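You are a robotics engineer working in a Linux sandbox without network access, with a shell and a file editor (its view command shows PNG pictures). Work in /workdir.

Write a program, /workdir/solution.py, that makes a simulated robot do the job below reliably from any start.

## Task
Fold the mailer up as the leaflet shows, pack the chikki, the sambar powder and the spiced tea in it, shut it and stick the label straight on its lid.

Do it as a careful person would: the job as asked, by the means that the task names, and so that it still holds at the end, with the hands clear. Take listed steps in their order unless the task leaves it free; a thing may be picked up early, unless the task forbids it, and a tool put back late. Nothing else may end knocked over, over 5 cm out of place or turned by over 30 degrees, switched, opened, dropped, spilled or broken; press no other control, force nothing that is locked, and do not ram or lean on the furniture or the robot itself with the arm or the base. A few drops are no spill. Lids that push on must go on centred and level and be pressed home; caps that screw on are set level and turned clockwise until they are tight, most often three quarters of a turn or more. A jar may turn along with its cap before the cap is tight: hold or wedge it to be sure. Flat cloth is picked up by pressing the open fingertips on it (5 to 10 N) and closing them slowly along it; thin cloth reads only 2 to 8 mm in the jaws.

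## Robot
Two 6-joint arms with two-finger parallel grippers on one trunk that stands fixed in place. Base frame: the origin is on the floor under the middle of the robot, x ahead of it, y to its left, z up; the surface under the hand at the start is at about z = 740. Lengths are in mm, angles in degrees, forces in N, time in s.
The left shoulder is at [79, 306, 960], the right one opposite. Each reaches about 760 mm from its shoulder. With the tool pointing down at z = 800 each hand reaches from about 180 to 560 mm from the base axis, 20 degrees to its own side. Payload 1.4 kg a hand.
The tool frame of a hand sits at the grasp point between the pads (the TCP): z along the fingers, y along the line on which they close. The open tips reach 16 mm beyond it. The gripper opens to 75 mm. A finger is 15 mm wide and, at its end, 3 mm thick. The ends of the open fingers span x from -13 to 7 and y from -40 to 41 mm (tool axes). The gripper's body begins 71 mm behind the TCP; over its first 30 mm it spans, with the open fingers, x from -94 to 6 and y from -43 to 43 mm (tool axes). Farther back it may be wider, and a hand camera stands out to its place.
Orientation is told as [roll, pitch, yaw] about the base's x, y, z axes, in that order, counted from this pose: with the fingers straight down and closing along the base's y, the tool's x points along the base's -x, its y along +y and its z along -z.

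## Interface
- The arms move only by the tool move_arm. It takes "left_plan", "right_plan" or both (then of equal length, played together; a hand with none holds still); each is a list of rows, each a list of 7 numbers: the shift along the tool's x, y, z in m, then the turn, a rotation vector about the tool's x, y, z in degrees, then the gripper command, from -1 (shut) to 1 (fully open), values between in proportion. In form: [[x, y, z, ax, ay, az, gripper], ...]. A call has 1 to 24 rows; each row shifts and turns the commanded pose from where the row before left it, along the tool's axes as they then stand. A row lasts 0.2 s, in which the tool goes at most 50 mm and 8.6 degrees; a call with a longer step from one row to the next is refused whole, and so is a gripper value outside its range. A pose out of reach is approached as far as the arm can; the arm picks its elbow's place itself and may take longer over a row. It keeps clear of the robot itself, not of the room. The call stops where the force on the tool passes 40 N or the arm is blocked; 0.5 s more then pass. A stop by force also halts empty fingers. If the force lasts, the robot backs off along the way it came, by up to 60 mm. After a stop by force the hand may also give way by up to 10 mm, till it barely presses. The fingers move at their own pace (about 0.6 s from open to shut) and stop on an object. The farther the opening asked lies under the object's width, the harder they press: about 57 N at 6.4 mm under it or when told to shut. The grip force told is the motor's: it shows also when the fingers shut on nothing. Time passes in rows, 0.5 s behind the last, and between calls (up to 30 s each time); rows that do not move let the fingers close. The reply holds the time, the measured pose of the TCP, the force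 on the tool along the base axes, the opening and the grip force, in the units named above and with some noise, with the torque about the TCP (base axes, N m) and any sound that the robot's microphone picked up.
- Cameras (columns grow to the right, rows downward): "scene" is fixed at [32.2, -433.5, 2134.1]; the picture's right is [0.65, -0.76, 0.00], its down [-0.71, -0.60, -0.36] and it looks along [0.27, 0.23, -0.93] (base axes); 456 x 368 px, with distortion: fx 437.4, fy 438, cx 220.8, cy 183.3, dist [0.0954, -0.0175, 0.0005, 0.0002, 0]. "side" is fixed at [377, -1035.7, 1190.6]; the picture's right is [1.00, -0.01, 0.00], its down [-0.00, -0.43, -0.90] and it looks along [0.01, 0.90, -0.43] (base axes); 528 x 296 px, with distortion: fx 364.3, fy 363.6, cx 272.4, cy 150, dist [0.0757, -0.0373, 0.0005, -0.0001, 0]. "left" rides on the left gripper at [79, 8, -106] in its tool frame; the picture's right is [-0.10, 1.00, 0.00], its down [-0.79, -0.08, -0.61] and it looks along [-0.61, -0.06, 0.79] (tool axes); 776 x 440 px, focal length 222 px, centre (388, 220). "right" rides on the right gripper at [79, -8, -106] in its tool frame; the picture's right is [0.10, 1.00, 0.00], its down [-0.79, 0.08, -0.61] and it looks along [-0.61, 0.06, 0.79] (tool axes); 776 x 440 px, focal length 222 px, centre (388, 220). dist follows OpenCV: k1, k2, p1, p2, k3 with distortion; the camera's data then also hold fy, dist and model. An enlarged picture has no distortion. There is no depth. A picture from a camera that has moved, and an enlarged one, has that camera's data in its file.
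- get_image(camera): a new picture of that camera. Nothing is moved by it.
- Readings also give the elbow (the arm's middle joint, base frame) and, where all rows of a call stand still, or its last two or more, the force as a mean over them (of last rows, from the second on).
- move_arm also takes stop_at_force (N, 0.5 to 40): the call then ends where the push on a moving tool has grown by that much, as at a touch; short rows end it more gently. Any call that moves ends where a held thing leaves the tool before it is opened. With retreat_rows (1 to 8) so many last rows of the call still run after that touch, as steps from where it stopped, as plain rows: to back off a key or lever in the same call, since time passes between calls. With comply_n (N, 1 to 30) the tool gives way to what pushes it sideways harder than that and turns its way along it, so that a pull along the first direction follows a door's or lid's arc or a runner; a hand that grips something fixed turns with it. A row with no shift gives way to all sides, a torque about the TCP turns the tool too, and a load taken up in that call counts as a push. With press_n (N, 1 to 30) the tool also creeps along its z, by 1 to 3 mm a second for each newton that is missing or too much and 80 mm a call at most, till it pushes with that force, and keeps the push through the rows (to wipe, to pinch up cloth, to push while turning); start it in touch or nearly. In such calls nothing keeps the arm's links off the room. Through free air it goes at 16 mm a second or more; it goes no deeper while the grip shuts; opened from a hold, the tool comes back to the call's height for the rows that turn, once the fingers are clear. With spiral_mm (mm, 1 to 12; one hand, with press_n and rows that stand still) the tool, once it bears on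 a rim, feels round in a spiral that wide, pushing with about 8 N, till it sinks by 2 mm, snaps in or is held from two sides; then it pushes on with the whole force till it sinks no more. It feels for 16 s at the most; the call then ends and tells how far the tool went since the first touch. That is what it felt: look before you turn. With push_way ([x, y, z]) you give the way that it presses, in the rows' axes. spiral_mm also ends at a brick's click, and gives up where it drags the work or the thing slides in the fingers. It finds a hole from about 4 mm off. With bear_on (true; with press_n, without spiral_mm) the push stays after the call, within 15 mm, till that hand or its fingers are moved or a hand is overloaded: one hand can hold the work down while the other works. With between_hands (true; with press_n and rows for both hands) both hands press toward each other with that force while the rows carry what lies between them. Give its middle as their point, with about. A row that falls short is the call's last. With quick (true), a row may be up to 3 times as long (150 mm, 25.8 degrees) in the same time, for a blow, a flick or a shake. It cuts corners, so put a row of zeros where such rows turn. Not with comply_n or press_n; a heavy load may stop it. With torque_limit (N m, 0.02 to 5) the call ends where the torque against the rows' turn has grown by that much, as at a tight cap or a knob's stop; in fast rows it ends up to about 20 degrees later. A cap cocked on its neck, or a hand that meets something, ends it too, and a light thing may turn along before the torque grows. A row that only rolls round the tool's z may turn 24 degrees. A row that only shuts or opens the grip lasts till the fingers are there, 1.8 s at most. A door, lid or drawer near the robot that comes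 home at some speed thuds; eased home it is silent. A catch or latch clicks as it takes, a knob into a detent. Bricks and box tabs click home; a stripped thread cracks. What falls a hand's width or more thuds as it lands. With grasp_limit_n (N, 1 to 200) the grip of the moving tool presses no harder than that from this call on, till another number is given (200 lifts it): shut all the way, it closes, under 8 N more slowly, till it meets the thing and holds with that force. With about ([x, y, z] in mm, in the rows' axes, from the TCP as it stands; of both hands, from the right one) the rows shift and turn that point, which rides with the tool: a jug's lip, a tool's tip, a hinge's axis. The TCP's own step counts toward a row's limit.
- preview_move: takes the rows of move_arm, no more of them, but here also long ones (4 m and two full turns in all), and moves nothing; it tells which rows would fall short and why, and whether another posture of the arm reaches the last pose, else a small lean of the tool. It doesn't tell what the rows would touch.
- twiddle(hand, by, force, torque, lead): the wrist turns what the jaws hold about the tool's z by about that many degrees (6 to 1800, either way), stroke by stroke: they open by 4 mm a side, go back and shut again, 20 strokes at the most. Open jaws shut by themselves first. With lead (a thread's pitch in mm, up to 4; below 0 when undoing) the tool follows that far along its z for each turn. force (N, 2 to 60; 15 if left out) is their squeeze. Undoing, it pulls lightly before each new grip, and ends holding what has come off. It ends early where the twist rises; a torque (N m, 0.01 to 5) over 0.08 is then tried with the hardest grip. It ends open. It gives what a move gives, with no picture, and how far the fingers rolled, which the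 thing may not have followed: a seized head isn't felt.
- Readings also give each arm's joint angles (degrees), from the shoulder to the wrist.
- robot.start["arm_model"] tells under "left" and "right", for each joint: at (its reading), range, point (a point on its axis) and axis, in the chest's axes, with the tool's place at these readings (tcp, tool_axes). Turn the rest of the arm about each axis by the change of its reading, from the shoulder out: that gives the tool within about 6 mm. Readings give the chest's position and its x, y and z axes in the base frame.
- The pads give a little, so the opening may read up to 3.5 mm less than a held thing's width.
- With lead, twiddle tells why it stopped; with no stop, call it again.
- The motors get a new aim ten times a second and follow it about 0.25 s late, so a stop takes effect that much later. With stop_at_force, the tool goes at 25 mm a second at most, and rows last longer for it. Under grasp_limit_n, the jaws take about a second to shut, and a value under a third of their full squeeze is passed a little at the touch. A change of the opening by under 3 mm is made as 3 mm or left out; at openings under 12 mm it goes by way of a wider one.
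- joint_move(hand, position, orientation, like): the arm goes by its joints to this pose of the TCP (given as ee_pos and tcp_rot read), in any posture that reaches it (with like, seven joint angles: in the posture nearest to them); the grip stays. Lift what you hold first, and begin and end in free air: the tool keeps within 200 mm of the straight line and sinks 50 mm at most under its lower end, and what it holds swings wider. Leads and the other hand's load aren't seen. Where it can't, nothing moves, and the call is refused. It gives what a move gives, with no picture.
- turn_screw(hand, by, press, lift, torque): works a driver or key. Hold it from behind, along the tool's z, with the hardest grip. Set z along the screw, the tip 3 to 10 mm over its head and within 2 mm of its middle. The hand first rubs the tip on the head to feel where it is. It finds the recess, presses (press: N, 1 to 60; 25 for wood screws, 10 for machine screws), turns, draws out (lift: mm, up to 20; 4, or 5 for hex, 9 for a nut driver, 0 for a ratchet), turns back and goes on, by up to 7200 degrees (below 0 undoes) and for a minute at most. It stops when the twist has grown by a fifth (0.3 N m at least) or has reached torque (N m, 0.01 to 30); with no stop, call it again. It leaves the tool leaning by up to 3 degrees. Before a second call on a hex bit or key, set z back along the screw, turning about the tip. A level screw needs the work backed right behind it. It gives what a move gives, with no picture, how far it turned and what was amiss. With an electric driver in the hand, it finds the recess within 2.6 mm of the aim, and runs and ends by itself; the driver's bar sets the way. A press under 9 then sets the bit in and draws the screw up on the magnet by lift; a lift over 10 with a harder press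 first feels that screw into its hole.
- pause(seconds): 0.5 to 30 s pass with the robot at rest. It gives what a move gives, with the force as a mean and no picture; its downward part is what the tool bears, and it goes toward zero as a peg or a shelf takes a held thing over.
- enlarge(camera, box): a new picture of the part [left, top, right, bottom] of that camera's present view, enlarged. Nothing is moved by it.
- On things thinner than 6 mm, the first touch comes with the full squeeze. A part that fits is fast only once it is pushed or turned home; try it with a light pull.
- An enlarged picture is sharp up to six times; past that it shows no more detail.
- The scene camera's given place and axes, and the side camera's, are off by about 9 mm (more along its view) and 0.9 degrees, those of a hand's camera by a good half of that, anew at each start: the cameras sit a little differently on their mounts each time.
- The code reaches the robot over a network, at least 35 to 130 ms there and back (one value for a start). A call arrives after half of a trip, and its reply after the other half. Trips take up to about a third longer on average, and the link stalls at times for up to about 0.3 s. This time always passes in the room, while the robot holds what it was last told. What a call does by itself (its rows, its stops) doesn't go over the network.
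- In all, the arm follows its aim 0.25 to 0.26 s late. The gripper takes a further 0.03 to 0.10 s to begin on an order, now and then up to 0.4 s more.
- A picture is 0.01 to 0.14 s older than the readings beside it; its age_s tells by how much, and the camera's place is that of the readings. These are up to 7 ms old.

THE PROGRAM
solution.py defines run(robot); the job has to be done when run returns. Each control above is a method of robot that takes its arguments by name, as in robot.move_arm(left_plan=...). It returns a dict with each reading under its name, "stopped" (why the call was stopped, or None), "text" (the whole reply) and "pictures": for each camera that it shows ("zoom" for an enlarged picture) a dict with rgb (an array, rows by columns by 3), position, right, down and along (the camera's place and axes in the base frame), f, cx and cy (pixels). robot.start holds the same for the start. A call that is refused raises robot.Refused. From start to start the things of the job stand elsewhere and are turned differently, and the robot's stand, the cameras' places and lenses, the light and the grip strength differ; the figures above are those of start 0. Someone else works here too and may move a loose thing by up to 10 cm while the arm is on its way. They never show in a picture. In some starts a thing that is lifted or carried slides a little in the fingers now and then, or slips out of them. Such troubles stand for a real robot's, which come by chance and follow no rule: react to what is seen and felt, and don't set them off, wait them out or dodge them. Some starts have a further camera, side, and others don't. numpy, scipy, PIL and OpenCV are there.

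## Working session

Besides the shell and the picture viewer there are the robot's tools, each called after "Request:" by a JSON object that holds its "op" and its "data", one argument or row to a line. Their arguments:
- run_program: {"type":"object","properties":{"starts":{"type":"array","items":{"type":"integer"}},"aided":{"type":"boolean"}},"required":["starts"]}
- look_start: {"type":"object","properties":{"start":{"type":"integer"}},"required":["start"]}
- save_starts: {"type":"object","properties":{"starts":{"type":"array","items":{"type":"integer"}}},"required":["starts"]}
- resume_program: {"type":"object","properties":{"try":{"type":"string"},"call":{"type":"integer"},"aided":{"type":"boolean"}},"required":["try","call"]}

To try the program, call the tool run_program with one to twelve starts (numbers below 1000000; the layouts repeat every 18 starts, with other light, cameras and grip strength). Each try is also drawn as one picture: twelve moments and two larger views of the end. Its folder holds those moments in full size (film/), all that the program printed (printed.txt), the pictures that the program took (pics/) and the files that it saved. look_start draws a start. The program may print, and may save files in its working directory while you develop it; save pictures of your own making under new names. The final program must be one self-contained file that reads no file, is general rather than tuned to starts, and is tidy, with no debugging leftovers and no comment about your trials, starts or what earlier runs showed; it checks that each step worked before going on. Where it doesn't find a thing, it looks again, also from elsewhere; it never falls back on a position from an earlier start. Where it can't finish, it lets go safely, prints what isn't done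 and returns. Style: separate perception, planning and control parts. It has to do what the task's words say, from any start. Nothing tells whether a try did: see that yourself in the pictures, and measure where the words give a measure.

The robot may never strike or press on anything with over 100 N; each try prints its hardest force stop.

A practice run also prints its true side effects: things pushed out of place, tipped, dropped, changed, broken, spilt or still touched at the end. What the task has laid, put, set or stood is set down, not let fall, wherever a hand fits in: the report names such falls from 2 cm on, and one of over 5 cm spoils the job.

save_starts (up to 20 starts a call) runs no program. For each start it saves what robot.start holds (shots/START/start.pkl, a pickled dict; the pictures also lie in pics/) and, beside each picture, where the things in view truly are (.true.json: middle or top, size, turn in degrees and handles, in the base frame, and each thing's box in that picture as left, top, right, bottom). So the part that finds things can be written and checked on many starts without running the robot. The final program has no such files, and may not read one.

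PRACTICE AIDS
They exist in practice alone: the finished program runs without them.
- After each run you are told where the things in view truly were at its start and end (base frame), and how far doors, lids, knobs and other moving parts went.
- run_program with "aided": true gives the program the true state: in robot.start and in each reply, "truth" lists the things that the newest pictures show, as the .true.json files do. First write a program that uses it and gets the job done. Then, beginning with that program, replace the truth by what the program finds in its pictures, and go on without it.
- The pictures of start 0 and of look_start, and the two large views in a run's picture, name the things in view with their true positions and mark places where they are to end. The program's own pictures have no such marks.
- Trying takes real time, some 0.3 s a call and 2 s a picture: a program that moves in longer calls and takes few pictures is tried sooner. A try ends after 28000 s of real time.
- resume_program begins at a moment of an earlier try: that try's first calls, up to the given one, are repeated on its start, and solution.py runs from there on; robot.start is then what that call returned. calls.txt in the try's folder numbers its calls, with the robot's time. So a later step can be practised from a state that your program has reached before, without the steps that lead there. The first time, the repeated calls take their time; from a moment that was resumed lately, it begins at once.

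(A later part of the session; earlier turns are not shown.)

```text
start 106: the program ran to its end; ended at 1205 s after 597 calls; force stops 0; side effects: none; picture: runs/098_start106/film.png
truly, at the start (base frame, mm): mailer middle [331.0, 86.0, 741.0], turned -53.0 degrees; chikki middle [584.0, -456.0, 749.0], turned 71.0 degrees; mailer inside top [335.0, 88.0, 743.0], turned -53.0 degrees; sambar powder middle [335.0, 400.0, 751.0], turned 62.0 degrees; spiced tea middle [352.0, -316.0, 751.0], turned -145.0 degrees; label middle [495.0, -246.0, 815.0], turned -94.0 degrees; mailer front wall middle [260.0, 32.0, 741.0], turned to 0.0 degrees (shut 90.0, open 0.0); mailer left front ear middle [187.0, 129.0, 741.0], turned to -0.0 degrees (shut 90.0, open 0.0); mailer left outer wall middle [253.0, 190.0, 741.0], turned to -0.0 degrees (shut 90.0, open 0.0); mailer back wall middle [404.0, 141.0, 741.0], turned to -0.0 degrees (shut 90.0, open 0.0); mailer left wall top middle [232.0, 217.0, 741.0], turned to 0.0 degrees (shut 90.0, open 0.0); mailer right front ear middle [333.0, -64.0, 741.0], turned to -0.0 degrees (shut 90.0, open 0.0); mailer right outer wall middle [410.0, -18.0, 741.0], turned to -0.0 degrees (shut 90.0, open 0.0); mailer left back ear middle [330.0, 236.0, 741.0], turned to 0.0 degrees (shut 90.0, open 0.0); mailer left inner wall middle [211.0, 245.0, 741.0], turned to 0.0 degrees (shut 90.0, open 0.0); mailer right wall top middle [431.0, -46.0, 741.0], turned to 0.0 degrees (shut 90.0, open 0.0)
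truly, at the end (base frame, mm): mailer middle [350.0, 0.0, 741.0], turned -97.0 degrees; chikki middle [351.0, -40.0, 752.0], turned -6.0 degrees; mailer inside top [354.0, 0.0, 743.0], turned -97.0 degrees; sambar powder middle [354.0, 22.0, 754.0], turned -6.0 degrees; spiced tea middle [362.0, 21.0, 776.0], turned 172.0 degrees; label middle [347.0, -14.0, 804.0], turned -98.0 degrees; mailer right wall top middle [338.0, -94.0, 805.0], turned to 87.0 degrees (shut 90.0, open 0.0); mailer left wall top middle [361.0, 95.0, 805.0], turned to 89.8 degrees (shut 90.0, open 0.0); mailer right outer wall middle [337.0, -98.0, 773.0], turned to 89.6 degrees (shut 90.0, open 0.0); mailer left front ear middle [328.0, 99.0, 772.0], turned to 89.5 degrees (shut 90.0, open 0.0); mailer left outer wall middle [362.0, 98.0, 773.0], turned to 89.6 degrees (shut 90.0, open 0.0); mailer right back ear middle [370.0, -98.0, 771.0], turned to 89.5 degrees (shut 90.0, open 0.0); mailer right inner wall middle [338.0, -91.0, 774.0], turned to 92.4 degrees (shut 90.0, open 0.0); mailer left inner wall middle [361.0, 91.0, 774.0], turned to 89.6 degrees (shut 90.0, open 0.0); mailer right lid wing middle [340.0, -85.0, 779.0], turned to 93.3 degrees (shut 90.0, open 0.0); mailer left lid wing middle [361.0, 85.0, 779.0], turned to 93.3 degrees (shut 90.0, open 0.0)
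truly, parts that move: mailer front wall turns from 90 (shut) to 0 (open) degrees: 0 at the start, 0 to 148.7 on the way, 89.2 at the end; mailer left front ear turns from 90 (shut) to 0 (open) degrees: -0 at the start, -34.9 to 145.9 on the way, 89.5 at the end; mailer left outer wall turns from 90 (shut) to 0 (open) degrees: -0 at the start, -0.1 to 90.4 on the way, 89.6 at the end; mailer back wall turns from 90 (shut) to 0 (open) degrees: -0 at the start, -0.2 to 126.4 on the way, 91.1 at the end; mailer left wall top turns from 90 (shut) to 0 (open) degrees: 0 at the start, -1.6 to 98.8 on the way, 89.8 at the end; mailer right front ear turns from 90 (shut) to 0 (open) degrees: -0 at the start, -34.9 to 145.8 on the way, 89.5 at the end; mailer right outer wall turns from 90 (shut) to 0 (open) degrees: -0 at the start, -0.2 to 90.4 on the way, 89.6 at the end; mailer left back ear turns from 90 (shut) to 0 (open) degrees: 0 at the start, -4.3 to 121.4 on the way, 89.5 at the end

start 107: the program ran to its end; ended at 1387 s after 689 calls; force stops 0; side effects: none; picture: runs/098_start107/film.png
truly, at the start (base frame, mm): mailer middle [362.0, 86.0, 741.0], turned -88.0 degrees; chikki middle [309.0, -382.0, 749.0], turned -14.0 degrees; mailer inside top [366.0, 86.0, 743.0], turned -88.0 degrees; sambar powder middle [442.0, 472.0, 751.0], turned 53.0 degrees; spiced tea middle [512.0, -350.0, 751.0], turned -102.0 degrees; label middle [502.0, -132.0, 815.0], turned -121.0 degrees; mailer front wall middle [272.0, 83.0, 741.0], turned to 0.0 degrees (shut 90.0, open 0.0); mailer left front ear middle [269.0, 205.0, 741.0], turned to -0.0 degrees (shut 90.0, open 0.0); mailer left outer wall middle [358.0, 216.0, 741.0], turned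 to -0.0 degrees (shut 90.0, open 0.0); mailer left wall top middle [357.0, 251.0, 741.0], turned to 0.0 degrees (shut 90.0, open 0.0); mailer back wall middle [453.0, 89.0, 741.0], turned to -0.0 degrees (shut 90.0, open 0.0); mailer right front ear middle [276.0, -38.0, 741.0], turned to -0.0 degrees (shut 90.0, open 0.0); mailer left back ear middle [448.0, 210.0, 741.0], turned to 0.0 degrees (shut 90.0, open 0.0); mailer right inner wall middle [368.0, -113.0, 741.0], turned to 0.0 degrees (shut 90.0, open 0.0); mailer left inner wall middle [356.0, 285.0, 741.0], turned to 0.0 degrees (shut 90.0, open 0.0); mailer right wall top middle [367.0, -79.0, 741.0], turned to 0.0 degrees (shut 90.0, open 0.0)
truly, at the end (base frame, mm): mailer middle [371.0, 20.0, 741.0], turned -92.0 degrees; chikki middle [370.0, -17.0, 752.0], turned -2.0 degrees; mailer inside top [375.0, 20.0, 743.0], turned -92.0 degrees; sambar powder middle [378.0, 41.0, 754.0], turned -4.0 degrees; spiced tea middle [375.0, 39.0, 776.0], turned 177.0 degrees; label middle [379.0, 7.0, 804.0], turned -93.0 degrees; mailer right wall top middle [368.0, -75.0, 805.0], turned to 85.3 degrees (shut 90.0, open 0.0); mailer left wall top middle [375.0, 116.0, 805.0], turned to 89.6 degrees (shut 90.0, open 0.0); mailer left outer wall middle [375.0, 119.0, 773.0], turned to 89.6 degrees (shut 90.0, open 0.0); mailer right outer wall middle [368.0, -78.0, 773.0], turned to 89.6 degrees (shut 90.0, open 0.0); mailer left front ear middle [342.0, 117.0, 772.0], turned to 89.5 degrees (shut 90.0, open 0.0); mailer right inner wall middle [368.0, -71.0, 774.0], turned to 94.0 degrees (shut 90.0, open 0.0); mailer left lid wing middle [375.0, 108.0, 779.0], turned to 89.1 degrees (shut 90.0, open 0.0);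 mailer left inner wall middle [375.0, 112.0, 774.0], turned to 89.7 degrees (shut 90.0, open 0.0); mailer right front ear middle [335.0, -73.0, 772.0], turned to 89.5 degrees (shut 90.0, open 0.0); mailer right lid wing middle [369.0, -65.0, 779.0], turned to 93.0 degrees (shut 90.0, open 0.0)
truly, parts that move: mailer front wall turns from 90 (shut) to 0 (open) degrees: 0 at the start, 0 to 147.7 on the way, 89.2 at the end; mailer left front ear turns from 90 (shut) to 0 (open) degrees: -0 at the start, -30.9 to 145.6 on the way, 89.5 at the end; mailer left outer wall turns from 90 (shut) to 0 (open) degrees: -0 at the start, -0.2 to 90.4 on the way, 89.6 at the end; mailer left wall top turns from 90 (shut) to 0 (open) degrees: 0 at the start, -0.9 to 98.4 on the way, 89.6 at the end; mailer back wall turns from 90 (shut) to 0 (open) degrees: -0 at the start, -0.1 to 127.4 on the way, 91.1 at the end; mailer right front ear turns from 90 (shut) to 0 (open) degrees: -0 at the start, -30.9 to 147 on the way, 89.5 at the end; mailer left back ear turns from 90 (shut) to 0 (open) degrees: 0 at the start, 0 to 143.7 on the way, 89.5 at the end; mailer right inner wall turns from 90 (shut) to 0 (open) degrees: 0 at the start, 0 to 110.1 on the way, 94 at the end

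start 108: the program ran to its end; ended at 1127 s after 549 calls; force stops 0; side effects: none; picture: runs/098_start108/film.png
truly, at the start (base frame, mm): mailer middle [430.0, -55.0, 741.0], turned -78.0 degrees; chikki middle [466.0, -539.0, 749.0], turned -163.0 degrees; mailer inside top [434.0, -55.0, 743.0], turned -78.0 degrees; sambar powder middle [387.0, 283.0, 751.0], turned -107.0 degrees; spiced tea middle [400.0, -350.0, 751.0], turned -130.0 degrees; label middle [577.0, -318.0, 815.0], turned -78.0 degrees; mailer right front ear middle [368.0, -193.0, 741.0], turned to -0.0 degrees (shut 90.0, open 0.0); mailer right inner wall middle [472.0, -250.0, 741.0], turned to 0.0 degrees (shut 90.0, open 0.0); mailer right wall top middle [465.0, -217.0, 741.0], turned to 0.0 degrees (shut 90.0, open 0.0); mailer right outer wall middle [457.0, -182.0, 741.0], turned to -0.0 degrees (shut 90.0, open 0.0); label feeder middle [614.0, -310.0, 777.0], turned -78.0 degrees; mailer left inner wall middle [387.0, 139.0, 741.0], turned to 0.0 degrees (shut 90.0, open 0.0); mailer front wall middle [341.0, -75.0, 741.0], turned to 0.0 degrees (shut 90.0, open 0.0); mailer right back ear middle [543.0, -155.0, 741.0], turned to 0.0 degrees (shut 90.0, open 0.0); mailer left wall top middle [395.0, 106.0, 741.0], turned to 0.0 degrees (shut 90.0, open 0.0); mailer left outer wall middle [402.0, 72.0, 741.0], turned to -0.0 degrees (shut 90.0, open 0.0)
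truly, at the end (base frame, mm): mailer middle [360.0, -16.0, 741.0], turned -97.0 degrees; chikki middle [358.0, -54.0, 752.0], turned 173.0 degrees; mailer inside top [364.0, -16.0, 743.0], turned -97.0 degrees; sambar powder middle [362.0, 5.0, 754.0], turned 174.0 degrees; spiced tea middle [364.0, 4.0, 776.0], turned 175.0 degrees; label middle [356.0, -27.0, 804.0], turned -96.0 degrees; mailer right wall top middle [349.0, -110.0, 805.0], turned to 86.7 degrees (shut 90.0, open 0.0); mailer left wall top middle [371.0, 79.0, 805.0], turned to 83.1 degrees (shut 90.0, open 0.0); mailer right outer wall middle [348.0, -113.0, 773.0], turned to 89.6 degrees (shut 90.0, open 0.0); mailer left front ear middle [338.0, 83.0, 772.0], turned to 89.5 degrees (shut 90.0, open 0.0); mailer left outer wall middle [371.0, 82.0, 773.0], turned to 89.6 degrees (shut 90.0, open 0.0); mailer right back ear middle [381.0, -114.0, 771.0], turned to 89.5 degrees (shut 90.0, open 0.0); mailer right inner wall middle [349.0, -106.0, 774.0], turned to 92.6 degrees (shut 90.0, open 0.0); mailer right lid wing middle [350.0, -102.0, 779.0], turned to 89.1 degrees (shut 90.0, open 0.0); mailer left inner wall middle [370.0, 75.0, 774.0], turned to 96.2 degrees (shut 90.0, open 0.0); mailer left lid wing middle [370.0, 69.0, 779.0], turned to 93.3 degrees (shut 90.0, open 0.0)
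truly, parts that move: mailer right front ear turns from 90 (shut) to 0 (open) degrees: -0 at the start, -29.4 to 146.6 on the way, 89.5 at the end; mailer right inner wall turns from 90 (shut) to 0 (open) degrees: 0 at the start, 0 to 109.6 on the way, 92.6 at the end; mailer right wall top turns from 90 (shut) to 0 (open) degrees: 0 at the start, -2.5 to 98.1 on the way, 86.7 at the end; mailer right outer wall turns from 90 (shut) to 0 (open) degrees: -0 at the start, -0.1 to 90.4 on the way, 89.6 at the end; mailer left inner wall turns from 90 (shut) to 0 (open) degrees: 0 at the start, 0 to 107.3 on the way, 96.2 at the end; mailer front wall turns from 90 (shut) to 0 (open) degrees: 0 at the start, 0 to 147.4 on the way, 89.2 at the end; mailer right back ear turns from 90 (shut) to 0 (open) degrees: 0 at the start, -1.2 to 121.7 on the way, 89.5 at the end; mailer left wall top turns from 90 (shut) to 0 (open) degrees: 0 at the start, -2.5 to 98.1 on the way, 83.1 at the end

start 109: the program ran to its end; ended at 1152 s after 588 calls; force stops 0; side effects: none; picture: runs/098_start109/film.png
truly, at the start (base frame, mm): mailer middle [424.0, -67.0, 741.0], turned -70.0 degrees; chikki middle [374.0, -493.0, 749.0], turned -108.0 degrees; mailer inside top [428.0, -66.0, 743.0], turned -70.0 degrees; sambar powder middle [593.0, 218.0, 751.0], turned 149.0 degrees; spiced tea middle [491.0, -373.0, 751.0], turned -46.0 degrees; label middle [601.0, -313.0, 815.0], turned -73.0 degrees; mailer left front ear middle [299.0, 16.0, 741.0], turned to -0.0 degrees (shut 90.0, open 0.0); mailer left wall top middle [368.0, 88.0, 741.0], turned to 0.0 degrees (shut 90.0, open 0.0); mailer left outer wall middle [380.0, 55.0, 741.0], turned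 to -0.0 degrees (shut 90.0, open 0.0); mailer left inner wall middle [356.0, 120.0, 741.0], turned to 0.0 degrees (shut 90.0, open 0.0); mailer right front ear middle [382.0, -212.0, 741.0], turned to -0.0 degrees (shut 90.0, open 0.0); mailer front wall middle [339.0, -98.0, 741.0], turned to 0.0 degrees (shut 90.0, open 0.0); mailer right inner wall middle [492.0, -255.0, 741.0], turned to 0.0 degrees (shut 90.0, open 0.0); mailer left back ear middle [466.0, 77.0, 741.0], turned to 0.0 degrees (shut 90.0, open 0.0); mailer right wall top middle [480.0, -222.0, 741.0], turned to 0.0 degrees (shut 90.0, open 0.0); mailer right outer wall middle [468.0, -190.0, 741.0], turned to -0.0 degrees (shut 90.0, open 0.0)
truly, at the end (base frame, mm): mailer middle [368.0, -6.0, 741.0], turned -96.0 degrees; chikki middle [368.0, -44.0, 752.0], turned -6.0 degrees; mailer inside top [372.0, -6.0, 743.0], turned -96.0 degrees; sambar powder middle [376.0, 14.0, 754.0], turned 174.0 degrees; spiced tea middle [376.0, 10.0, 776.0], turned -6.0 degrees; label middle [373.0, -5.0, 804.0], turned -84.0 degrees; mailer right wall top middle [358.0, -101.0, 805.0], turned to 87.8 degrees (shut 90.0, open 0.0); mailer left wall top middle [378.0, 89.0, 805.0], turned to 88.9 degrees (shut 90.0, open 0.0); mailer right outer wall middle [358.0, -104.0, 773.0], turned to 89.6 degrees (shut 90.0, open 0.0); mailer left front ear middle [346.0, 92.0, 772.0], turned to 89.5 degrees (shut 90.0, open 0.0); mailer left outer wall middle [379.0, 92.0, 773.0], turned to 89.6 degrees (shut 90.0, open 0.0); mailer right back ear middle [390.0, -104.0, 771.0], turned to 89.5 degrees (shut 90.0, open 0.0); mailer right inner wall middle [359.0, -97.0, 774.0], turned to 91.5 degrees (shut 90.0, open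 0.0); mailer right lid wing middle [360.0, -92.0, 779.0], turned to 91.1 degrees (shut 90.0, open 0.0); mailer right front ear middle [326.0, -97.0, 772.0], turned to 89.5 degrees (shut 90.0, open 0.0); mailer left inner wall middle [378.0, 85.0, 774.0], turned to 90.5 degrees (shut 90.0, open 0.0)
truly, parts that move: mailer left front ear turns from 90 (shut) to 0 (open) degrees: -0 at the start, -59.4 to 144.3 on the way, 89.5 at the end; mailer left wall top turns from 90 (shut) to 0 (open) degrees: 0 at the start, -2.5 to 99 on the way, 88.9 at the end; mailer left outer wall turns from 90 (shut) to 0 (open) degrees: -0 at the start, -0.2 to 90.4 on the way, 89.6 at the end; mailer left inner wall turns from 90 (shut) to 0 (open) degrees: 0 at the start, 0 to 110 on the way, 90.5 at the end; mailer right front ear turns from 90 (shut) to 0 (open) degrees: -0 at the start, -59.4 to 145.4 on the way, 89.5 at the end; mailer front wall turns from 90 (shut) to 0 (open) degrees: 0 at the start, 0 to 155.3 on the way, 89.3 at the end; mailer right inner wall turns from 90 (shut) to 0 (open) degrees: 0 at the start, 0 to 110.3 on the way, 91.5 at the end; mailer left back ear turns from 90 (shut) to 0 (open) degrees: 0 at the start, -0.1 to 122.2 on the way, 89.5 at the end
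sticking the label on: the label has stayed on the feeder
Failed: the label is 11 degrees askew. Not done: stick the label straight on the lid.

start 110: the program ran to its end; ended at 1254 s after 615 calls; force stops 0; side effects: none; picture: runs/098_start110/film.png
truly, at the start (base frame, mm): mailer middle [270.0, 41.0, 741.0], turned -51.0 degrees; chikki middle [422.0, -293.0, 749.0], turned -40.0 degrees; mailer inside top [273.0, 43.0, 743.0], turned -51.0 degrees; sambar powder middle [458.0, 418.0, 751.0], turned -103.0 degrees; spiced tea middle [253.0, -197.0, 751.0], turned -26.0 degrees; label middle [540.0, -245.0, 815.0], turned -72.0 degrees; mailer right front ear middle [277.0, -110.0, 741.0], turned to -0.0 degrees (shut 90.0, open 0.0); mailer right wall top middle [373.0, -87.0, 741.0], turned to 0.0 degrees (shut 90.0, open 0.0); mailer right outer wall middle [352.0, -60.0, 741.0], turned to -0.0 degrees (shut 90.0, open 0.0); mailer right inner wall middle [395.0, -114.0, 741.0], turned to 0.0 degrees (shut 90.0, open 0.0); mailer front wall middle [200.0, -16.0, 741.0], turned to 0.0 degrees (shut 90.0, open 0.0); mailer back wall middle [340.0, 98.0, 741.0], turned to -0.0 degrees (shut 90.0, open 0.0); mailer left outer wall middle [188.0, 142.0, 741.0], turned to -0.0 degrees (shut 90.0, open 0.0); mailer left back ear middle [263.0, 191.0, 741.0], turned to 0.0 degrees (shut 90.0, open 0.0); mailer right back ear middle [415.0, 3.0, 741.0], turned to 0.0 degrees (shut 90.0, open 0.0); mailer left wall top middle [166.0, 169.0, 741.0], turned to 0.0 degrees (shut 90.0, open 0.0)
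truly, at the end (base frame, mm): mailer middle [372.0, -2.0, 741.0], turned -92.0 degrees; chikki middle [377.0, -41.0, 752.0], turned -2.0 degrees; mailer inside top [376.0, -2.0, 743.0], turned -92.0 degrees; sambar powder middle [377.0, 19.0, 754.0], turned 178.0 degrees; spiced tea middle [381.0, 17.0, 776.0], turned -1.0 degrees; label middle [372.0, -12.0, 804.0], turned -93.0 degrees; mailer left wall top middle [376.0, 93.0, 805.0], turned to 90.0 degrees (shut 90.0, open 0.0); mailer right wall top middle [368.0, -97.0, 805.0], turned to 87.1 degrees (shut 90.0, open 0.0); mailer left outer wall middle [376.0, 96.0, 773.0], turned to 89.6 degrees (shut 90.0, open 0.0); mailer right outer wall middle [368.0, -101.0, 773.0], turned to 89.6 degrees (shut 90.0, open 0.0); mailer left front ear middle [343.0, 94.0, 772.0], turned to 89.5 degrees (shut 90.0, open 0.0); mailer left inner wall middle [376.0, 89.0, 774.0], turned to 89.3 degrees (shut 90.0, open 0.0); mailer left lid wing middle [376.0, 84.0, 779.0], turned to 91.6 degrees (shut 90.0, open 0.0); mailer right inner wall middle [368.0, -93.0, 774.0], turned to 92.2 degrees (shut 90.0, open 0.0); mailer right front ear middle [335.0, -96.0, 772.0], turned to 89.5 degrees (shut 90.0, open 0.0); mailer right lid wing middle [369.0, -88.0, 779.0], turned to 92.6 degrees (shut 90.0, open 0.0)
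truly, parts that move: mailer right front ear turns from 90 (shut) to 0 (open) degrees: -0 at the start, -61.6 to 145.6 on the way, 89.5 at the end; mailer right wall top turns from 90 (shut) to 0 (open) degrees: 0 at the start, -2.5 to 97.5 on the way, 87.1 at the end; mailer right outer wall turns from 90 (shut) to 0 (open) degrees: -0 at the start, -0.2 to 90.4 on the way, 89.6 at the end; mailer right inner wall turns from 90 (shut) to 0 (open) degrees: 0 at the start, 0 to 110.2 on the way, 92.2 at the end; mailer front wall turns from 90 (shut) to 0 (open) degrees: 0 at the start, 0 to 155.9 on the way, 89.2 at the end; mailer back wall turns from 90 (shut) to 0 (open) degrees: -0 at the start, -0.4 to 137.2 on the way, 91.1 at the end; mailer left outer wall turns from 90 (shut) to 0 (open) degrees: -0 at the start, -0.1 to 90.4 on the way, 89.6 at the end; mailer left back ear turns from 90 (shut) to 0 (open) degrees: 0 at the start, -3.9 to 143.5 on the way, 89.5 at the end
bringing the mailer within reach: the mailer isn't where it was

start 111: the program ran to its end; ended at 1105 s after 553 calls; force stops 0; side effects: none; picture: runs/098_start111/film.png
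truly, at the start (base frame, mm): mailer middle [389.0, -1.0, 741.0], turned -39.0 degrees; chikki middle [419.0, -432.0, 749.0], turned -17.0 degrees; mailer inside top [391.0, 2.0, 743.0], turned -39.0 degrees; sambar powder middle [328.0, 332.0, 751.0], turned 81.0 degrees; spiced tea middle [372.0, -272.0, 751.0], turned -99.0 degrees; label middle [561.0, -347.0, 815.0], turned -82.0 degrees; mailer left front ear middle [239.0, 7.0, 741.0], turned to -0.0 degrees (shut 90.0, open 0.0); mailer left outer wall middle [288.0, 81.0, 741.0], turned to -0.0 degrees (shut 90.0, open 0.0); mailer left wall top middle [261.0, 103.0, 741.0], turned to -0.0 degrees (shut 90.0, open 0.0); mailer left inner wall middle [235.0, 125.0, 741.0], turned to -0.0 degrees (shut 90.0, open 0.0); mailer front wall middle [332.0, -71.0, 741.0], turned to 0.0 degrees (shut 90.0, open 0.0); mailer left back ear middle [352.0, 145.0, 741.0], turned to 0.0 degrees (shut 90.0, open 0.0); mailer back wall middle [446.0, 69.0, 741.0], turned to -0.0 degrees (shut 90.0, open 0.0); mailer right front ear middle [426.0, -147.0, 741.0], turned to -0.0 degrees (shut 90.0, open 0.0); mailer left lid wing middle [417.0, 208.0, 741.0], turned to 0.0 degrees (shut 90.0, open 0.0); mailer right outer wall middle [490.0, -83.0, 741.0], turned to -0.0 degrees (shut 90.0, open 0.0)
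truly, at the end (base frame, mm): mailer middle [364.0, 7.0, 741.0], turned -86.0 degrees; chikki middle [366.0, -32.0, 752.0], turned 4.0 degrees; mailer inside top [368.0, 7.0, 743.0], turned -86.0 degrees; sambar powder middle [368.0, 27.0, 754.0], turned -177.0 degrees; spiced tea middle [365.0, 26.0, 776.0], turned 5.0 degrees; label middle [368.0, 1.0, 804.0], turned -86.0 degrees; mailer right wall top middle [370.0, -88.0, 805.0], turned to 86.7 degrees (shut 90.0, open 0.0); mailer left wall top middle [357.0, 102.0, 805.0], turned to 89.1 degrees (shut 90.0, open 0.0); mailer right outer wall middle [370.0, -91.0, 773.0], turned to 89.6 degrees (shut 90.0, open 0.0); mailer left outer wall middle [357.0, 105.0, 773.0], turned to 89.6 degrees (shut 90.0, open 0.0); mailer right front ear middle [337.0, -90.0, 772.0], turned to 89.5 degrees (shut 90.0, open 0.0); mailer right inner wall middle [369.0, -84.0, 774.0], turned to 92.7 degrees (shut 90.0, open 0.0); mailer left inner wall middle [358.0, 98.0, 774.0], turned to 90.2 degrees (shut 90.0, open 0.0); mailer left front ear middle [324.0, 100.0, 772.0], turned to 89.5 degrees (shut 90.0, open 0.0); mailer right lid wing middle [370.0, -78.0, 779.0], turned to 93.9 degrees (shut 90.0, open 0.0); mailer left back ear middle [389.0, 104.0, 771.0], turned to 89.5 degrees (shut 90.0, open 0.0)
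truly, parts that move: mailer left front ear turns from 90 (shut) to 0 (open) degrees: -0 at the start, -31.6 to 144.9 on the way, 89.5 at the end; mailer left outer wall turns from 90 (shut) to 0 (open) degrees: -0 at the start, -0.1 to 90.4 on the way, 89.6 at the end; mailer left wall top turns from 90 (shut) to 0 (open) degrees: -0 at the start, -0.9 to 98.1 on the way, 89.1 at the end; mailer left inner wall turns from 90 (shut) to 0 (open) degrees: -0 at the start, -0 to 110.4 on the way, 90.2 at the end; mailer front wall turns from 90 (shut) to 0 (open) degrees: 0 at the start, 0 to 147.9 on the way, 89.3 at the end; mailer left back ear turns from 90 (shut) to 0 (open) degrees: 0 at the start, -1 to 121.6 on the way, 89.5 at the end; mailer back wall turns from 90 (shut) to 0 (open) degrees: -0 at the start, -0.1 to 128 on the way, 91 at the end; mailer right front ear turns from 90 (shut) to 0 (open) degrees: -0 at the start, -31.6 to 145.1 on the way, 89.5 at the end
```

```bash
cd /workdir && for s in 103 109; do echo == $s; tail -42 runs/098_start$s/calls.txt | cut -c1-150; ls runs/098_start$s/pics/*.png | tail -16 | xargs -n1 basename | tr '\n' ' '; done; grep -n "def find_label" -A32 parts/38_scene.py; cat dev/mont.py
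```

```text
== 103
537 1063.0 s move_arm
538 1064.8 s move_arm
539 1066.5 s move_arm
540 1071.1 s pause
541 1073.1 s move_arm
542 1075.6 s move_arm
543 1075.7 s get_image
544 1078.4 s move_arm
545 1078.5 s get_image
546 1083.0 s move_arm
547 1083.0 s get_image
548 1084.6 s move_arm
549 1086.2 s move_arm
550 1087.9 s move_arm
551 1091.5 s move_arm
552 1091.5 s get_image
553 1095.9 s move_arm
554 1099.5 s move_arm
555 1099.5 s get_image
556 1100.6 s get_image
557 1104.5 s move_arm
558 1104.5 s get_image
559 1108.9 s move_arm
560 1114.2 s move_arm
561 1114.2 s get_image
562 1114.3 s get_image
563 1118.7 s move_arm
564 1122.7 s move_arm
565 1122.8 s get_image
566 1123.7 s get_image
567 1129.5 s move_arm
568 1129.6 s get_image
569 1133.8 s move_arm
570 1137.6 s move_arm
571 1137.7 s get_image
572 1137.7 s get_image
573 1142.1 s move_arm
574 1146.1 s move_arm
575 1146.2 s get_image
576 1147.1 s get_image
577 1148.9 s move_arm
578 1149.9 s move_arm
598_right.png 600_right.png 602_right.png 607_right.png 610_left.png 611_right.png 613_right.png 616_left.png 617_right.png 621_left.png 622_right.png 624_right.png 627_left.png 628_right.png 631_left.png 632_right.png == 109
547 1068.6 s move_arm
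548 1072.0 s move_arm
549 1072.0 s get_image
550 1076.3 s move_arm
551 1078.8 s move_arm
552 1078.8 s get_image
553 1079.7 s get_image
554 1083.4 s move_arm
555 1083.5 s get_image
556 1085.1 s move_arm
557 1086.9 s move_arm
558 1088.6 s move_arm
559 1092.0 s move_arm
560 1092.1 s get_image
561 1096.4 s move_arm
562 1096.4 s get_image
563 1097.4 s move_arm
564 1098.2 s move_arm
565 1099.5 s move_arm
566 1100.7 s move_arm
567 1102.0 s move_arm
568 1103.4 s move_arm
569 1105.3 s move_arm
570 1106.3 s move_arm
571 1108.3 s move_arm
572 1110.0 s move_arm
573 1112.0 s move_arm
574 1113.6 s move_arm
575 1115.7 s move_arm
576 1122.5 s move_arm
577 1124.7 s move_arm
578 1126.8 s move_arm
579 1129.6 s move_arm
580 1131.8 s move_arm
581 1134.6 s move_arm
582 1136.7 s move_arm
583 1138.9 s move_arm
584 1142.1 s move_arm
585 1146.5 s move_arm
586 1146.5 s get_image
587 1147.8 s move_arm
588 1152.2 s move_arm
550_left.png 554_left.png 559_right.png 570_right.png 573_left.png 577_right.png 594_right.png 596_right.png 598_right.png 603_right.png 606_left.png 607_right.png 609_right.png 614_right.png 617_right.png 641_right.png 238:    def find_label(self, frame, shift=6, turn=5):
239-        """The pose of the label, lying flat near this one, in the last shot; and how well it shows."""
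240-        sight = self.shot.colours()
241-        found, _, share = fit_outlines([Outline(sight, sight.whiteness(frame), LABEL)], frame, shift, turn)
242-        return found, share
import sys,cv2,numpy as np
# mont.py out scale files...
out,sc=sys.argv[1],float(sys.argv[2]); ims=[cv2.imread(f) for f in sys.argv[3:]]
ims=[cv2.resize(i,(int(776*sc),int(440*sc)),interpolation=cv2.INTER_AREA) for i in ims]
for i,f in zip(ims,sys.argv[3:]): cv2.putText(i,f.split('start')[-1].replace('.jpg','').replace('.png',''),(3,14),0,0.45,(0,255,255),1)
n=2 if sc>0.7 else 3
while len(ims)%n: ims.append(ims[0]*0)
cv2.imwrite(out,np.vstack([np.hstack(ims[i:i+n]) for i in range(0,len(ims),n)]))
```

```bash
cd /workdir && sed -n '/the cartons and the label/,$p' parts/44_manoeuvres.py | sed -n '/^class Stick/,$p'; grep -n "LABEL" parts/*.py | head -30; cat parts/36_things.py
```

```text
class Stick(Manoeuvre):
    """Takes the label by its free end, and lays it on the lid from its far end on."""

    touched, working = (("thing", 0), "lid", "front", "flap"), 28
    FREE, OVERHANG = 76, 30  # the label's length ahead of the fingertips, and beyond the feeder's edge

    def __init__(self, hand, angles, source):
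        """The feeder is the first of the blocks."""
        super().__init__(hand, angles)
        self.source = source

    def variants(self):
        return itertools.product(range(-60, 76, 15), (15, 25, 35, 45), SIDES)

    def cost(self):
        return abs(self.variant[0]) / 300 + abs(self.variant[1] - 25) / 100

    def grip(self, gap, out=0, up=0):
        """In the label's frame."""
        slant, pitch, flip = self.variant
        spot = vec(np.interp(slant, (-45, 45), (-16, 16)), LABEL[1] / 2 - self.FREE, up)
        return Aim(spot, rot(EX * -pitch) @ tool_axes((-sind(slant), cosd(slant), 0), EZ * flip), gap).backed(out)

    def clasp(self, gap):
        """The same grip with the free end bent up about the feeder's edge, so that it lies along the fingers."""
        aim, edge = self.grip(gap), EY * (self.OVERHANG - LABEL[1] / 2)
        return aim.but(place=edge + rot(EX * -self.variant[1]) @ (aim.place - edge))

    def view(self):
        """From here the camera sees the label's whole face."""
        return self.grip(40, 35, 45)

    def load(self):
        """The label droops from the fingers."""
        points = [(x, y, -0.6 * (y + self.FREE - LABEL[1] / 2)) for x in (-30, 0, 30) for y in (-20, 10, 35)]
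        return apply(inverse(self.grip(0).tcp), points)

    def lay(self, up, gap=0, out=0):
        """With the fingers so high, the label's far end meets the lid where it is to lie."""
        short = self.FREE - np.sqrt(self.FREE ** 2 - up ** 2) + 0.02 * up
        return self.grip(gap, out, up).moved(EY * short).into(LABEL_ON_LID)

    def stages(self):
        taking = [aim.into(self.source) for aim in (self.view(), self.grip(34, 30), self.grip(34))]
        return [(aim, {}) for aim in taking + [self.lay(58, 2), self.lay(12, 2)]]

    def low_sweep(self, frame):
        """The balls of the arm while the other hand pins the label."""
        return np.array([self.hand.balls_at(aim.into(frame)) for aim in (self.lay(20), self.lay(12, 12, 35))])


def label_presser(hand, angles, y):
    stances = [stance(90 + hand.sign * turn, -hand.sign * lean, pitch)
               for turn in (45, 70, 90, 110) for lean in (15, 25, 35) for pitch in (0, -15, -25)]
    return Press(hand, angles, [apply(LABEL_ON_LID, (0, y, 0))], ["lid", "flap"], stances)


def plan_stick(hands, frame, angles, source, blocks, tried):
    """The way of taking the label that has most room, and leaves most for the other hand to pin it.

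    Ways like those that have been tried count for less, and so does reaching across the robot's body.
    """
    best, most = None, -np.inf
    for hand, other in (hands, hands[::-1]):
        stick, pin = Stick(hand, angles, source), label_presser(other, angles, 28)
        across = 0.5 * step(-hand.sign * (frame @ source)[1, 3], 50, 200)
        for stick.variant, cost, ease in zip(*stick.rate(frame, blocks)):
            if min(ease, 0.9) - 2 * cost - across > most:
                worth = min(ease, 0.9, pin.choose(frame, blocks, stick.low_sweep(frame))) - 2 * cost - across
                worth -= 0.3 * sum(each.hand is hand and abs(each.variant[0] - stick.variant[0]) < 20 for each in tried)
                if worth > most:
                    best, most = (stick, stick.variant), worth
    stick, stick.variant = best
    return stick
parts/36_things.py:8:FEEDER, LABEL = vec(120, 112, 73), vec(60, 90, 0)
parts/36_things.py:9:LABEL_ON_FEEDER = pose((0, -40, 75))
parts/36_things.py:60:        white = np.percentile(self.at(apply(frame, LABEL * np.mgrid[-8:9, -8:9, :1].T / 16), light), 85)
parts/36_things.py:160:        labels = [Outline(each, 2 * each.like["paper"] - 1, LABEL, LABEL_ON_FEEDER) for each in sights]
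parts/38_scene.py:47:        label = Block(self.feeder @ LABEL_ON_FEEDER @ pose((0, 0, -8)), LABEL + (14, 14, 16))
parts/38_scene.py:191:        self.leaflet = self.ground.leaflet(sights, (self.feeder @ LABEL_ON_FEEDER)[:3, 3])
parts/38_scene.py:241:        found, _, share = fit_outlines([Outline(sight, sight.whiteness(frame), LABEL)], frame, shift, turn)
parts/44_manoeuvres.py:507:LABEL_ON_LID = pose((10, 0, WALL_TOP))
parts/44_manoeuvres.py:581:        spot = vec(np.interp(slant, (-45, 45), (-16, 16)), LABEL[1] / 2 - self.FREE, up)
parts/44_manoeuvres.py:586:        aim, edge = self.grip(gap), EY * (self.OVERHANG - LABEL[1] / 2)
parts/44_manoeuvres.py:595:        points = [(x, y, -0.6 * (y + self.FREE - LABEL[1] / 2)) for x in (-30, 0, 30) for y in (-20, 10, 35)]
parts/44_manoeuvres.py:601:        return self.grip(gap, out, up).moved(EY * short).into(LABEL_ON_LID)
parts/44_manoeuvres.py:615:    return Press(hand, angles, [apply(LABEL_ON_LID, (0, y, 0))], ["lid", "flap"], stances)
parts/64_lid.py:99:        return crew.local(scene.feeder @ LABEL_ON_FEEDER)
parts/64_lid.py:106:    label, share = scene.find_label(scene.feeder @ LABEL_ON_FEEDER)
parts/64_lid.py:168:    label, share = crew.scene.find_label(crew.frame @ LABEL_ON_LID, 10, 12)

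# ============================================================================
# Perception: the other things on the table
# ============================================================================

CARTONS = {"sambar powder": vec(85, 48, 22), "chikki": vec(90, 42, 18), "spiced tea": vec(70, 48, 22)}
HUES = {"sambar powder": vec(1, 0.15), "chikki": vec(0.3, 0.95), "spiced tea": vec(-0.9, 0.4)}
FEEDER, LABEL = vec(120, 112, 73), vec(60, 90, 0)
LABEL_ON_FEEDER = pose((0, -40, 75))
CORNERS = np.array(list(itertools.product((-0.5, 0.5), (-0.5, 0.5), (0, 1))))
FACES = np.array([(0, 2, 3, 1), (4, 5, 7, 6), (0, 1, 5, 4), (2, 6, 7, 3), (0, 4, 6, 2), (1, 3, 7, 5)])


def flat_poses(places):
    """Poses of rows of x, y and yaw."""
    x, y, yaw = np.moveaxis(np.asarray(places, float), -1, 0)
    result = np.tile(np.eye(4), x.shape + (1, 1))
    result[..., 0, :], result[..., 1, :] = (np.stack(row, -1) for row in (
        (cosd(yaw), -sind(yaw), 0 * x, x), (sind(yaw), cosd(yaw), 0 * x, y)))
    return result


class Colours:
    """For each pixel of a view, from 0 to 1: how much it looks like each kind of thing."""

    def __init__(self, view, camera):
        self.view, self.camera = view, camera
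        self.relative = (view.rgb + 3) / np.float32(view.table + 3)
        self.tint = tint(view.rgb) - tint(view.table)
        red, green = np.moveaxis(self.tint, -1, 0)
        self.light = light = self.relative.mean(-1)
        self.like = {
            "sambar powder": step(red, 0.6, 0.95) * step(green - 0.7 * red, 0.25, 0),
            "chikki": step(green, 0.7, 1.1) * step(red, 0.85, 0.65) * step(red, -0.05, 0.1),
            "spiced tea": step(red, -0.2, -0.45) * step(green, -0.1, 0.1),
            "feeder": step(light, 0.85, 0.7) * step(green, -0.05, -0.11) * step(np.abs(red), 0.2, 0.1),
            "table": step(np.hypot(red, green), 0.16, 0.09) * step(light, 0.4, 0.6) * step(light, 1.55, 1.35),
            "card": view.cardness(view.rgb) * step(light, 0.35, 0.5),
            "paper": step(self.relative.min(-1), 1.15, 1.4)}
        self.open = np.pad(view.robot_depth[2:-2, 2:-2] > 1000, 2)

    def at(self, points, image):
        """An image's values where these points of the base frame show; 0 where they don't."""
        seen = apply(inverse(self.camera), points)
        return self.view.at(self.view.project(seen), np.float32(image)) * self.view.shows(seen)

    def evidence(self, name):
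        """Pixels speak for a thing by its colour, print filled in, and against it where the table or the card shows."""
        like = cv2.morphologyEx(np.float32(self.like[name]), cv2.MORPH_CLOSE, np.ones((7, 7)))
        return like - (1 - like) * np.maximum(self.like["table"], self.like["card"])

    def pale_evidence(self, name):
        """Likewise for a carton whose colour is washed out by glare: a trace of its hue is enough."""
        like = cv2.morphologyEx(np.float32(step(self.tint @ HUES[name], 0.13, 0.28)), cv2.MORPH_CLOSE, np.ones((7, 7)))
        return like - (1 - like) * np.maximum(self.like["table"], 0.5)

    def whiteness(self, frame):
        """Evidence for the label, judged by the lightest part of where it is believed to be."""
        light = self.relative.min(-1)
        white = np.percentile(self.at(apply(frame, LABEL * np.mgrid[-8:9, -8:9, :1].T / 16), light), 85)
        like = cv2.morphologyEx(np.float32(step(light / max(white, 1.4), 0.5, 0.8)), cv2.MORPH_CLOSE, np.ones((3, 3)))
        return 2 * np.maximum(like, binary_erosion(binary_fill_holes(like > 0.3), iterations=2)) - 1


class Outline:
    """Sums up the evidence in one picture within the outline of a box that is carried by the pose sought."""

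    PARTS = (np.arange(20)[:, None] + 0.5) / 20

    def __init__(self, colours, evidence, size, offset=np.eye(4)):
        self.view, self.camera, self.corners = colours.view, colours.camera, apply(offset, CORNERS * size)
        self.sums = np.cumsum(np.float32(evidence * colours.open), 1)

    def cover(self, frames):
        """For each pose: the evidence within the outline, summed along its rim, and the outline's area."""
        seen = inverse(self.camera) @ frames
        corners = self.corners @ np.swapaxes(seen[:, :3, :3], 1, 2) + seen[:, None, :3, 3]
        faces = self.view.project(corners)[:, FACES] - (0.5, 0)
        sides = np.roll(faces, -1, 2) - faces
        rims = self.view.at(faces[..., None, :] + sides[..., None, :] * self.PARTS, self.sums).mean(-1)
        areas = dot(faces[..., 0] + sides[..., 0] / 2, sides[..., 1])
        facing = (areas > 0) & (corners[..., 2] > 20).all(-1, keepdims=True)
        return dot(dot(rims, sides[..., 1]), facing), dot(areas, facing)


def fit_outlines(outlines, frame, shift, turn):
    """The pose, near this one and as level, that covers most evidence; that evidence; and its best share."""
    chance, middle, spread = np.random.default_rng(0), np.zeros((1, 3)), vec(shift, shift, turn)
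    for _ in range(9):
        tries = np.vstack([middle, np.repeat(middle, 150 // len(middle), 0) + spread * chance.normal(size=(150, 3))])
        scores = sum(outline.cover(frame @ flat_poses(tries))[0] for outline in outlines)
        middle, spread = tries[np.argsort(-scores)[:5]], spread * 0.55
    found = frame @ flat_poses(middle[:1])
    totals, areas = np.hstack([outline.cover(found) for outline in outlines])
    return found[0], totals.sum(), (totals / (areas + 30)).max()


def find_front_edge(sights, level):
    """The pose of the table's front edge, with x onto the table: there the dark floor ends and the top begins.

    Where no edge shows, the table reaches under the robot's body.
    """
    x, yaw = np.mgrid[90:400:3, -30:31]
    frames = pose((0, 0, level)) @ flat_poses(np.stack([x, 0 * x, yaw], -1))
    line, score = np.c_[np.zeros(41), np.linspace(-400, 400, 41), np.zeros(41)], 0
    for sight in sights:
        floor, top = (sight.at((line + EX * off) @ np.swapaxes(frames[..., :3, :3], -1, -2) + frames[..., None, :3, 3],
                               sight.light) for off in (-6, 6))
        score += (step(top / (floor + 1e-3), 1.3, 1.8) * (floor > 0)).sum(-1)
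    return frames[np.unravel_index(score.argmax(), score.shape)] if score.max() > 20 else pose((150, 0, level))


class Ground:
    """The table top as a map, on which things are sought."""

    CELL, DEPTH = 6, 620
    GRID = np.mgrid[60:960:CELL, -750:750:CELL].transpose(1, 2, 0).astype(float)

    def __init__(self, sights, level):
        """sights: the Colours of some views."""
        self.level, self.edge = level, find_front_edge(sights, level)
        self.points = np.insert(self.GRID, 2, level, -1)
        self.on_table = np.abs(self.inside(self.points) - self.DEPTH / 2) < self.DEPTH / 2
        seen = np.max([each.at(self.points, each.like["table"]) for each in sights], 0) * self.on_table
        bare = cv2.medianBlur(np.uint8(seen > 0.4), 5)
        self.bare = cv2.distanceTransform(np.pad(bare, 1), cv2.DIST_L2, 5)[1:-1, 1:-1] * self.CELL

    def cell(self, points):
        return np.int32(((points[..., :2] - self.GRID[0, 0]) / self.CELL + 0.5).clip(0, vec(*self.bare.shape) - 1))

    def inside(self, points):
        """How far behind the table's front edge these points lie."""
        return apply(inverse(self.edge), points)[..., 0]

    def spot(self, sights, name, height, width, near=None):
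        """The place on the table that shows most of a thing's colour."""
        seen = sum(each.at(self.points + EZ * height, each.like[name]) for each in sights) * self.on_table
        if near is not None:
            seen *= np.linalg.norm(self.GRID - near[:2], axis=-1) < 170
        seen = cv2.GaussianBlur(seen, (0, 0), width / 3 / self.CELL)
        return pose(self.points[np.unravel_index(seen.argmax(), seen.shape)])

    def carton(self, sights, name, near=None, tumbled=False):
        """A carton, lying flat or, if it has tumbled, maybe on its side; and how well it shows."""
        start, found = self.spot(sights, name, 18, 50, near), []
        for size in [CARTONS[name]] + [CARTONS[name][[0, 2, 1]]] * tumbled:
            outlines = [Outline(each, each.evidence(name), size) for each in sights]
            frame, total, share = fit_outlines(outlines, start, 8, 60)
            found.append((total * (0.9 if found else 1), Block(frame, size), share))
        return max(found, key=first)[1:]

    def feeder(self, sights, was=None):
        """The feeder's pose, with the label's free end toward its -y, and how well it shows.

        was: its former pose, if it can only have been shifted a little.
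        """
        outlines = [Outline(each, each.evidence("feeder"), FEEDER) for each in sights]
        near = None if was is None else was[:3, 3]
        frame, _, share = fit_outlines(outlines, self.spot(sights, "feeder", 30, 130, near), 20, 40)
        labels = [Outline(each, 2 * each.like["paper"] - 1, LABEL, LABEL_ON_FEEDER) for each in sights]
        turns = frame @ flat_poses([(0, 0, yaw) for yaw in (0, 90, 180, 270)])
        scores = sum(label.cover(turns)[0] for label in labels) if was is None else turns[:, :3, 0] @ was[:3, 0]
        return fit_outlines(outlines + labels, turns[scores.argmax()], 4, 3)[0], share

    def leaflet(self, sights, label):
        """The room that the leaflet takes up, leaning back from its foot; None if it isn't near."""
        white = np.zeros(self.GRID.shape[:2], bool)
        for each in sights:
            eye = each.camera[:3, 3]
            past_label = np.linalg.norm(np.cross(units(self.points - eye), label - eye), axis=-1) > 75
            white |= (each.at(self.points, each.like["paper"]) > 0.5) & past_label
        white &= (self.inside(self.points) > 300) & (np.abs(self.GRID[..., 1]) < 520)
        _, parts, stats, _ = cv2.connectedComponentsWithStats(np.uint8(white))
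        points = self.GRID[np.isin(parts, 1 + np.flatnonzero(stats[1:, 4] > 150))]
        if len(points) < 100:
            return None
        feet = []
        for yaw in range(-40, 41, 2):
            local = points @ rot(EZ * yaw)[:2, :2]
            foot = local[local[:, 0] < np.percentile(local[:, 0], 0.5) + 15]
            feet.append((len(foot), yaw, foot[:, 0].min(), foot[:, 1].min(), foot[:, 1].max()))
        _, yaw, x, low, high = max(feet)
        foot = pose(rotation=rot(EZ * yaw)) @ pose((x, (low + high) / 2, self.level), rot(EY * 20))
        return Block(foot @ pose((60, 0, 0)), (120, high - low + 20, 320))


def find_fingertips(views, expected):
    """Where the open fingers end in a hand's pictures: they alone are dark in all of them."""
    light = np.max([view.rgb[..., 0] / view.table[0] for view in views], 0)
    found = []
    for x, y in np.int32(expected):
        patch = cv2.resize(light[y - 25:y + 25, x - 30:x + 30], None, fx=4, fy=4)
        dark = np.uint8(patch < 0.6 * np.percentile(patch[-40:], 15) + 0.4 * np.percentile(patch[:60], 30))
        _, parts, stats, _ = cv2.connectedComponentsWithStats(dark)
        rows, columns = np.nonzero(parts == 1 + stats[1:, 4].argmax())
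        tip = vec(columns[rows < rows.min() + 3].mean() + 0.5, rows.min())
        found.append(vec(x - 30, y - 25) + tip / 4 - 0.5)
    return np.array(found)
```

```bash
cd /workdir && ls runs/098_start103/pics/*.png | tail -17 | xargs -n1 basename | tr '\n' ' '; P=runs/098_start103/pics; Q=runs/098_start109/pics; python3 dev/mont.py viz/m.png 0.9 $P/602_right.png $P/607_right.png $P/613_right.png $P/624_right.png $Q/598_right.png $Q/603_right.png $Q/609_right.png $Q/614_right.png
```

```text
581_right.png 598_right.png 600_right.png 602_right.png 607_right.png 610_left.png 611_right.png 613_right.png 616_left.png 617_right.png 621_left.png 622_right.png 624_right.png 627_left.png 628_right.png 631_left.png 632_right.png 
```

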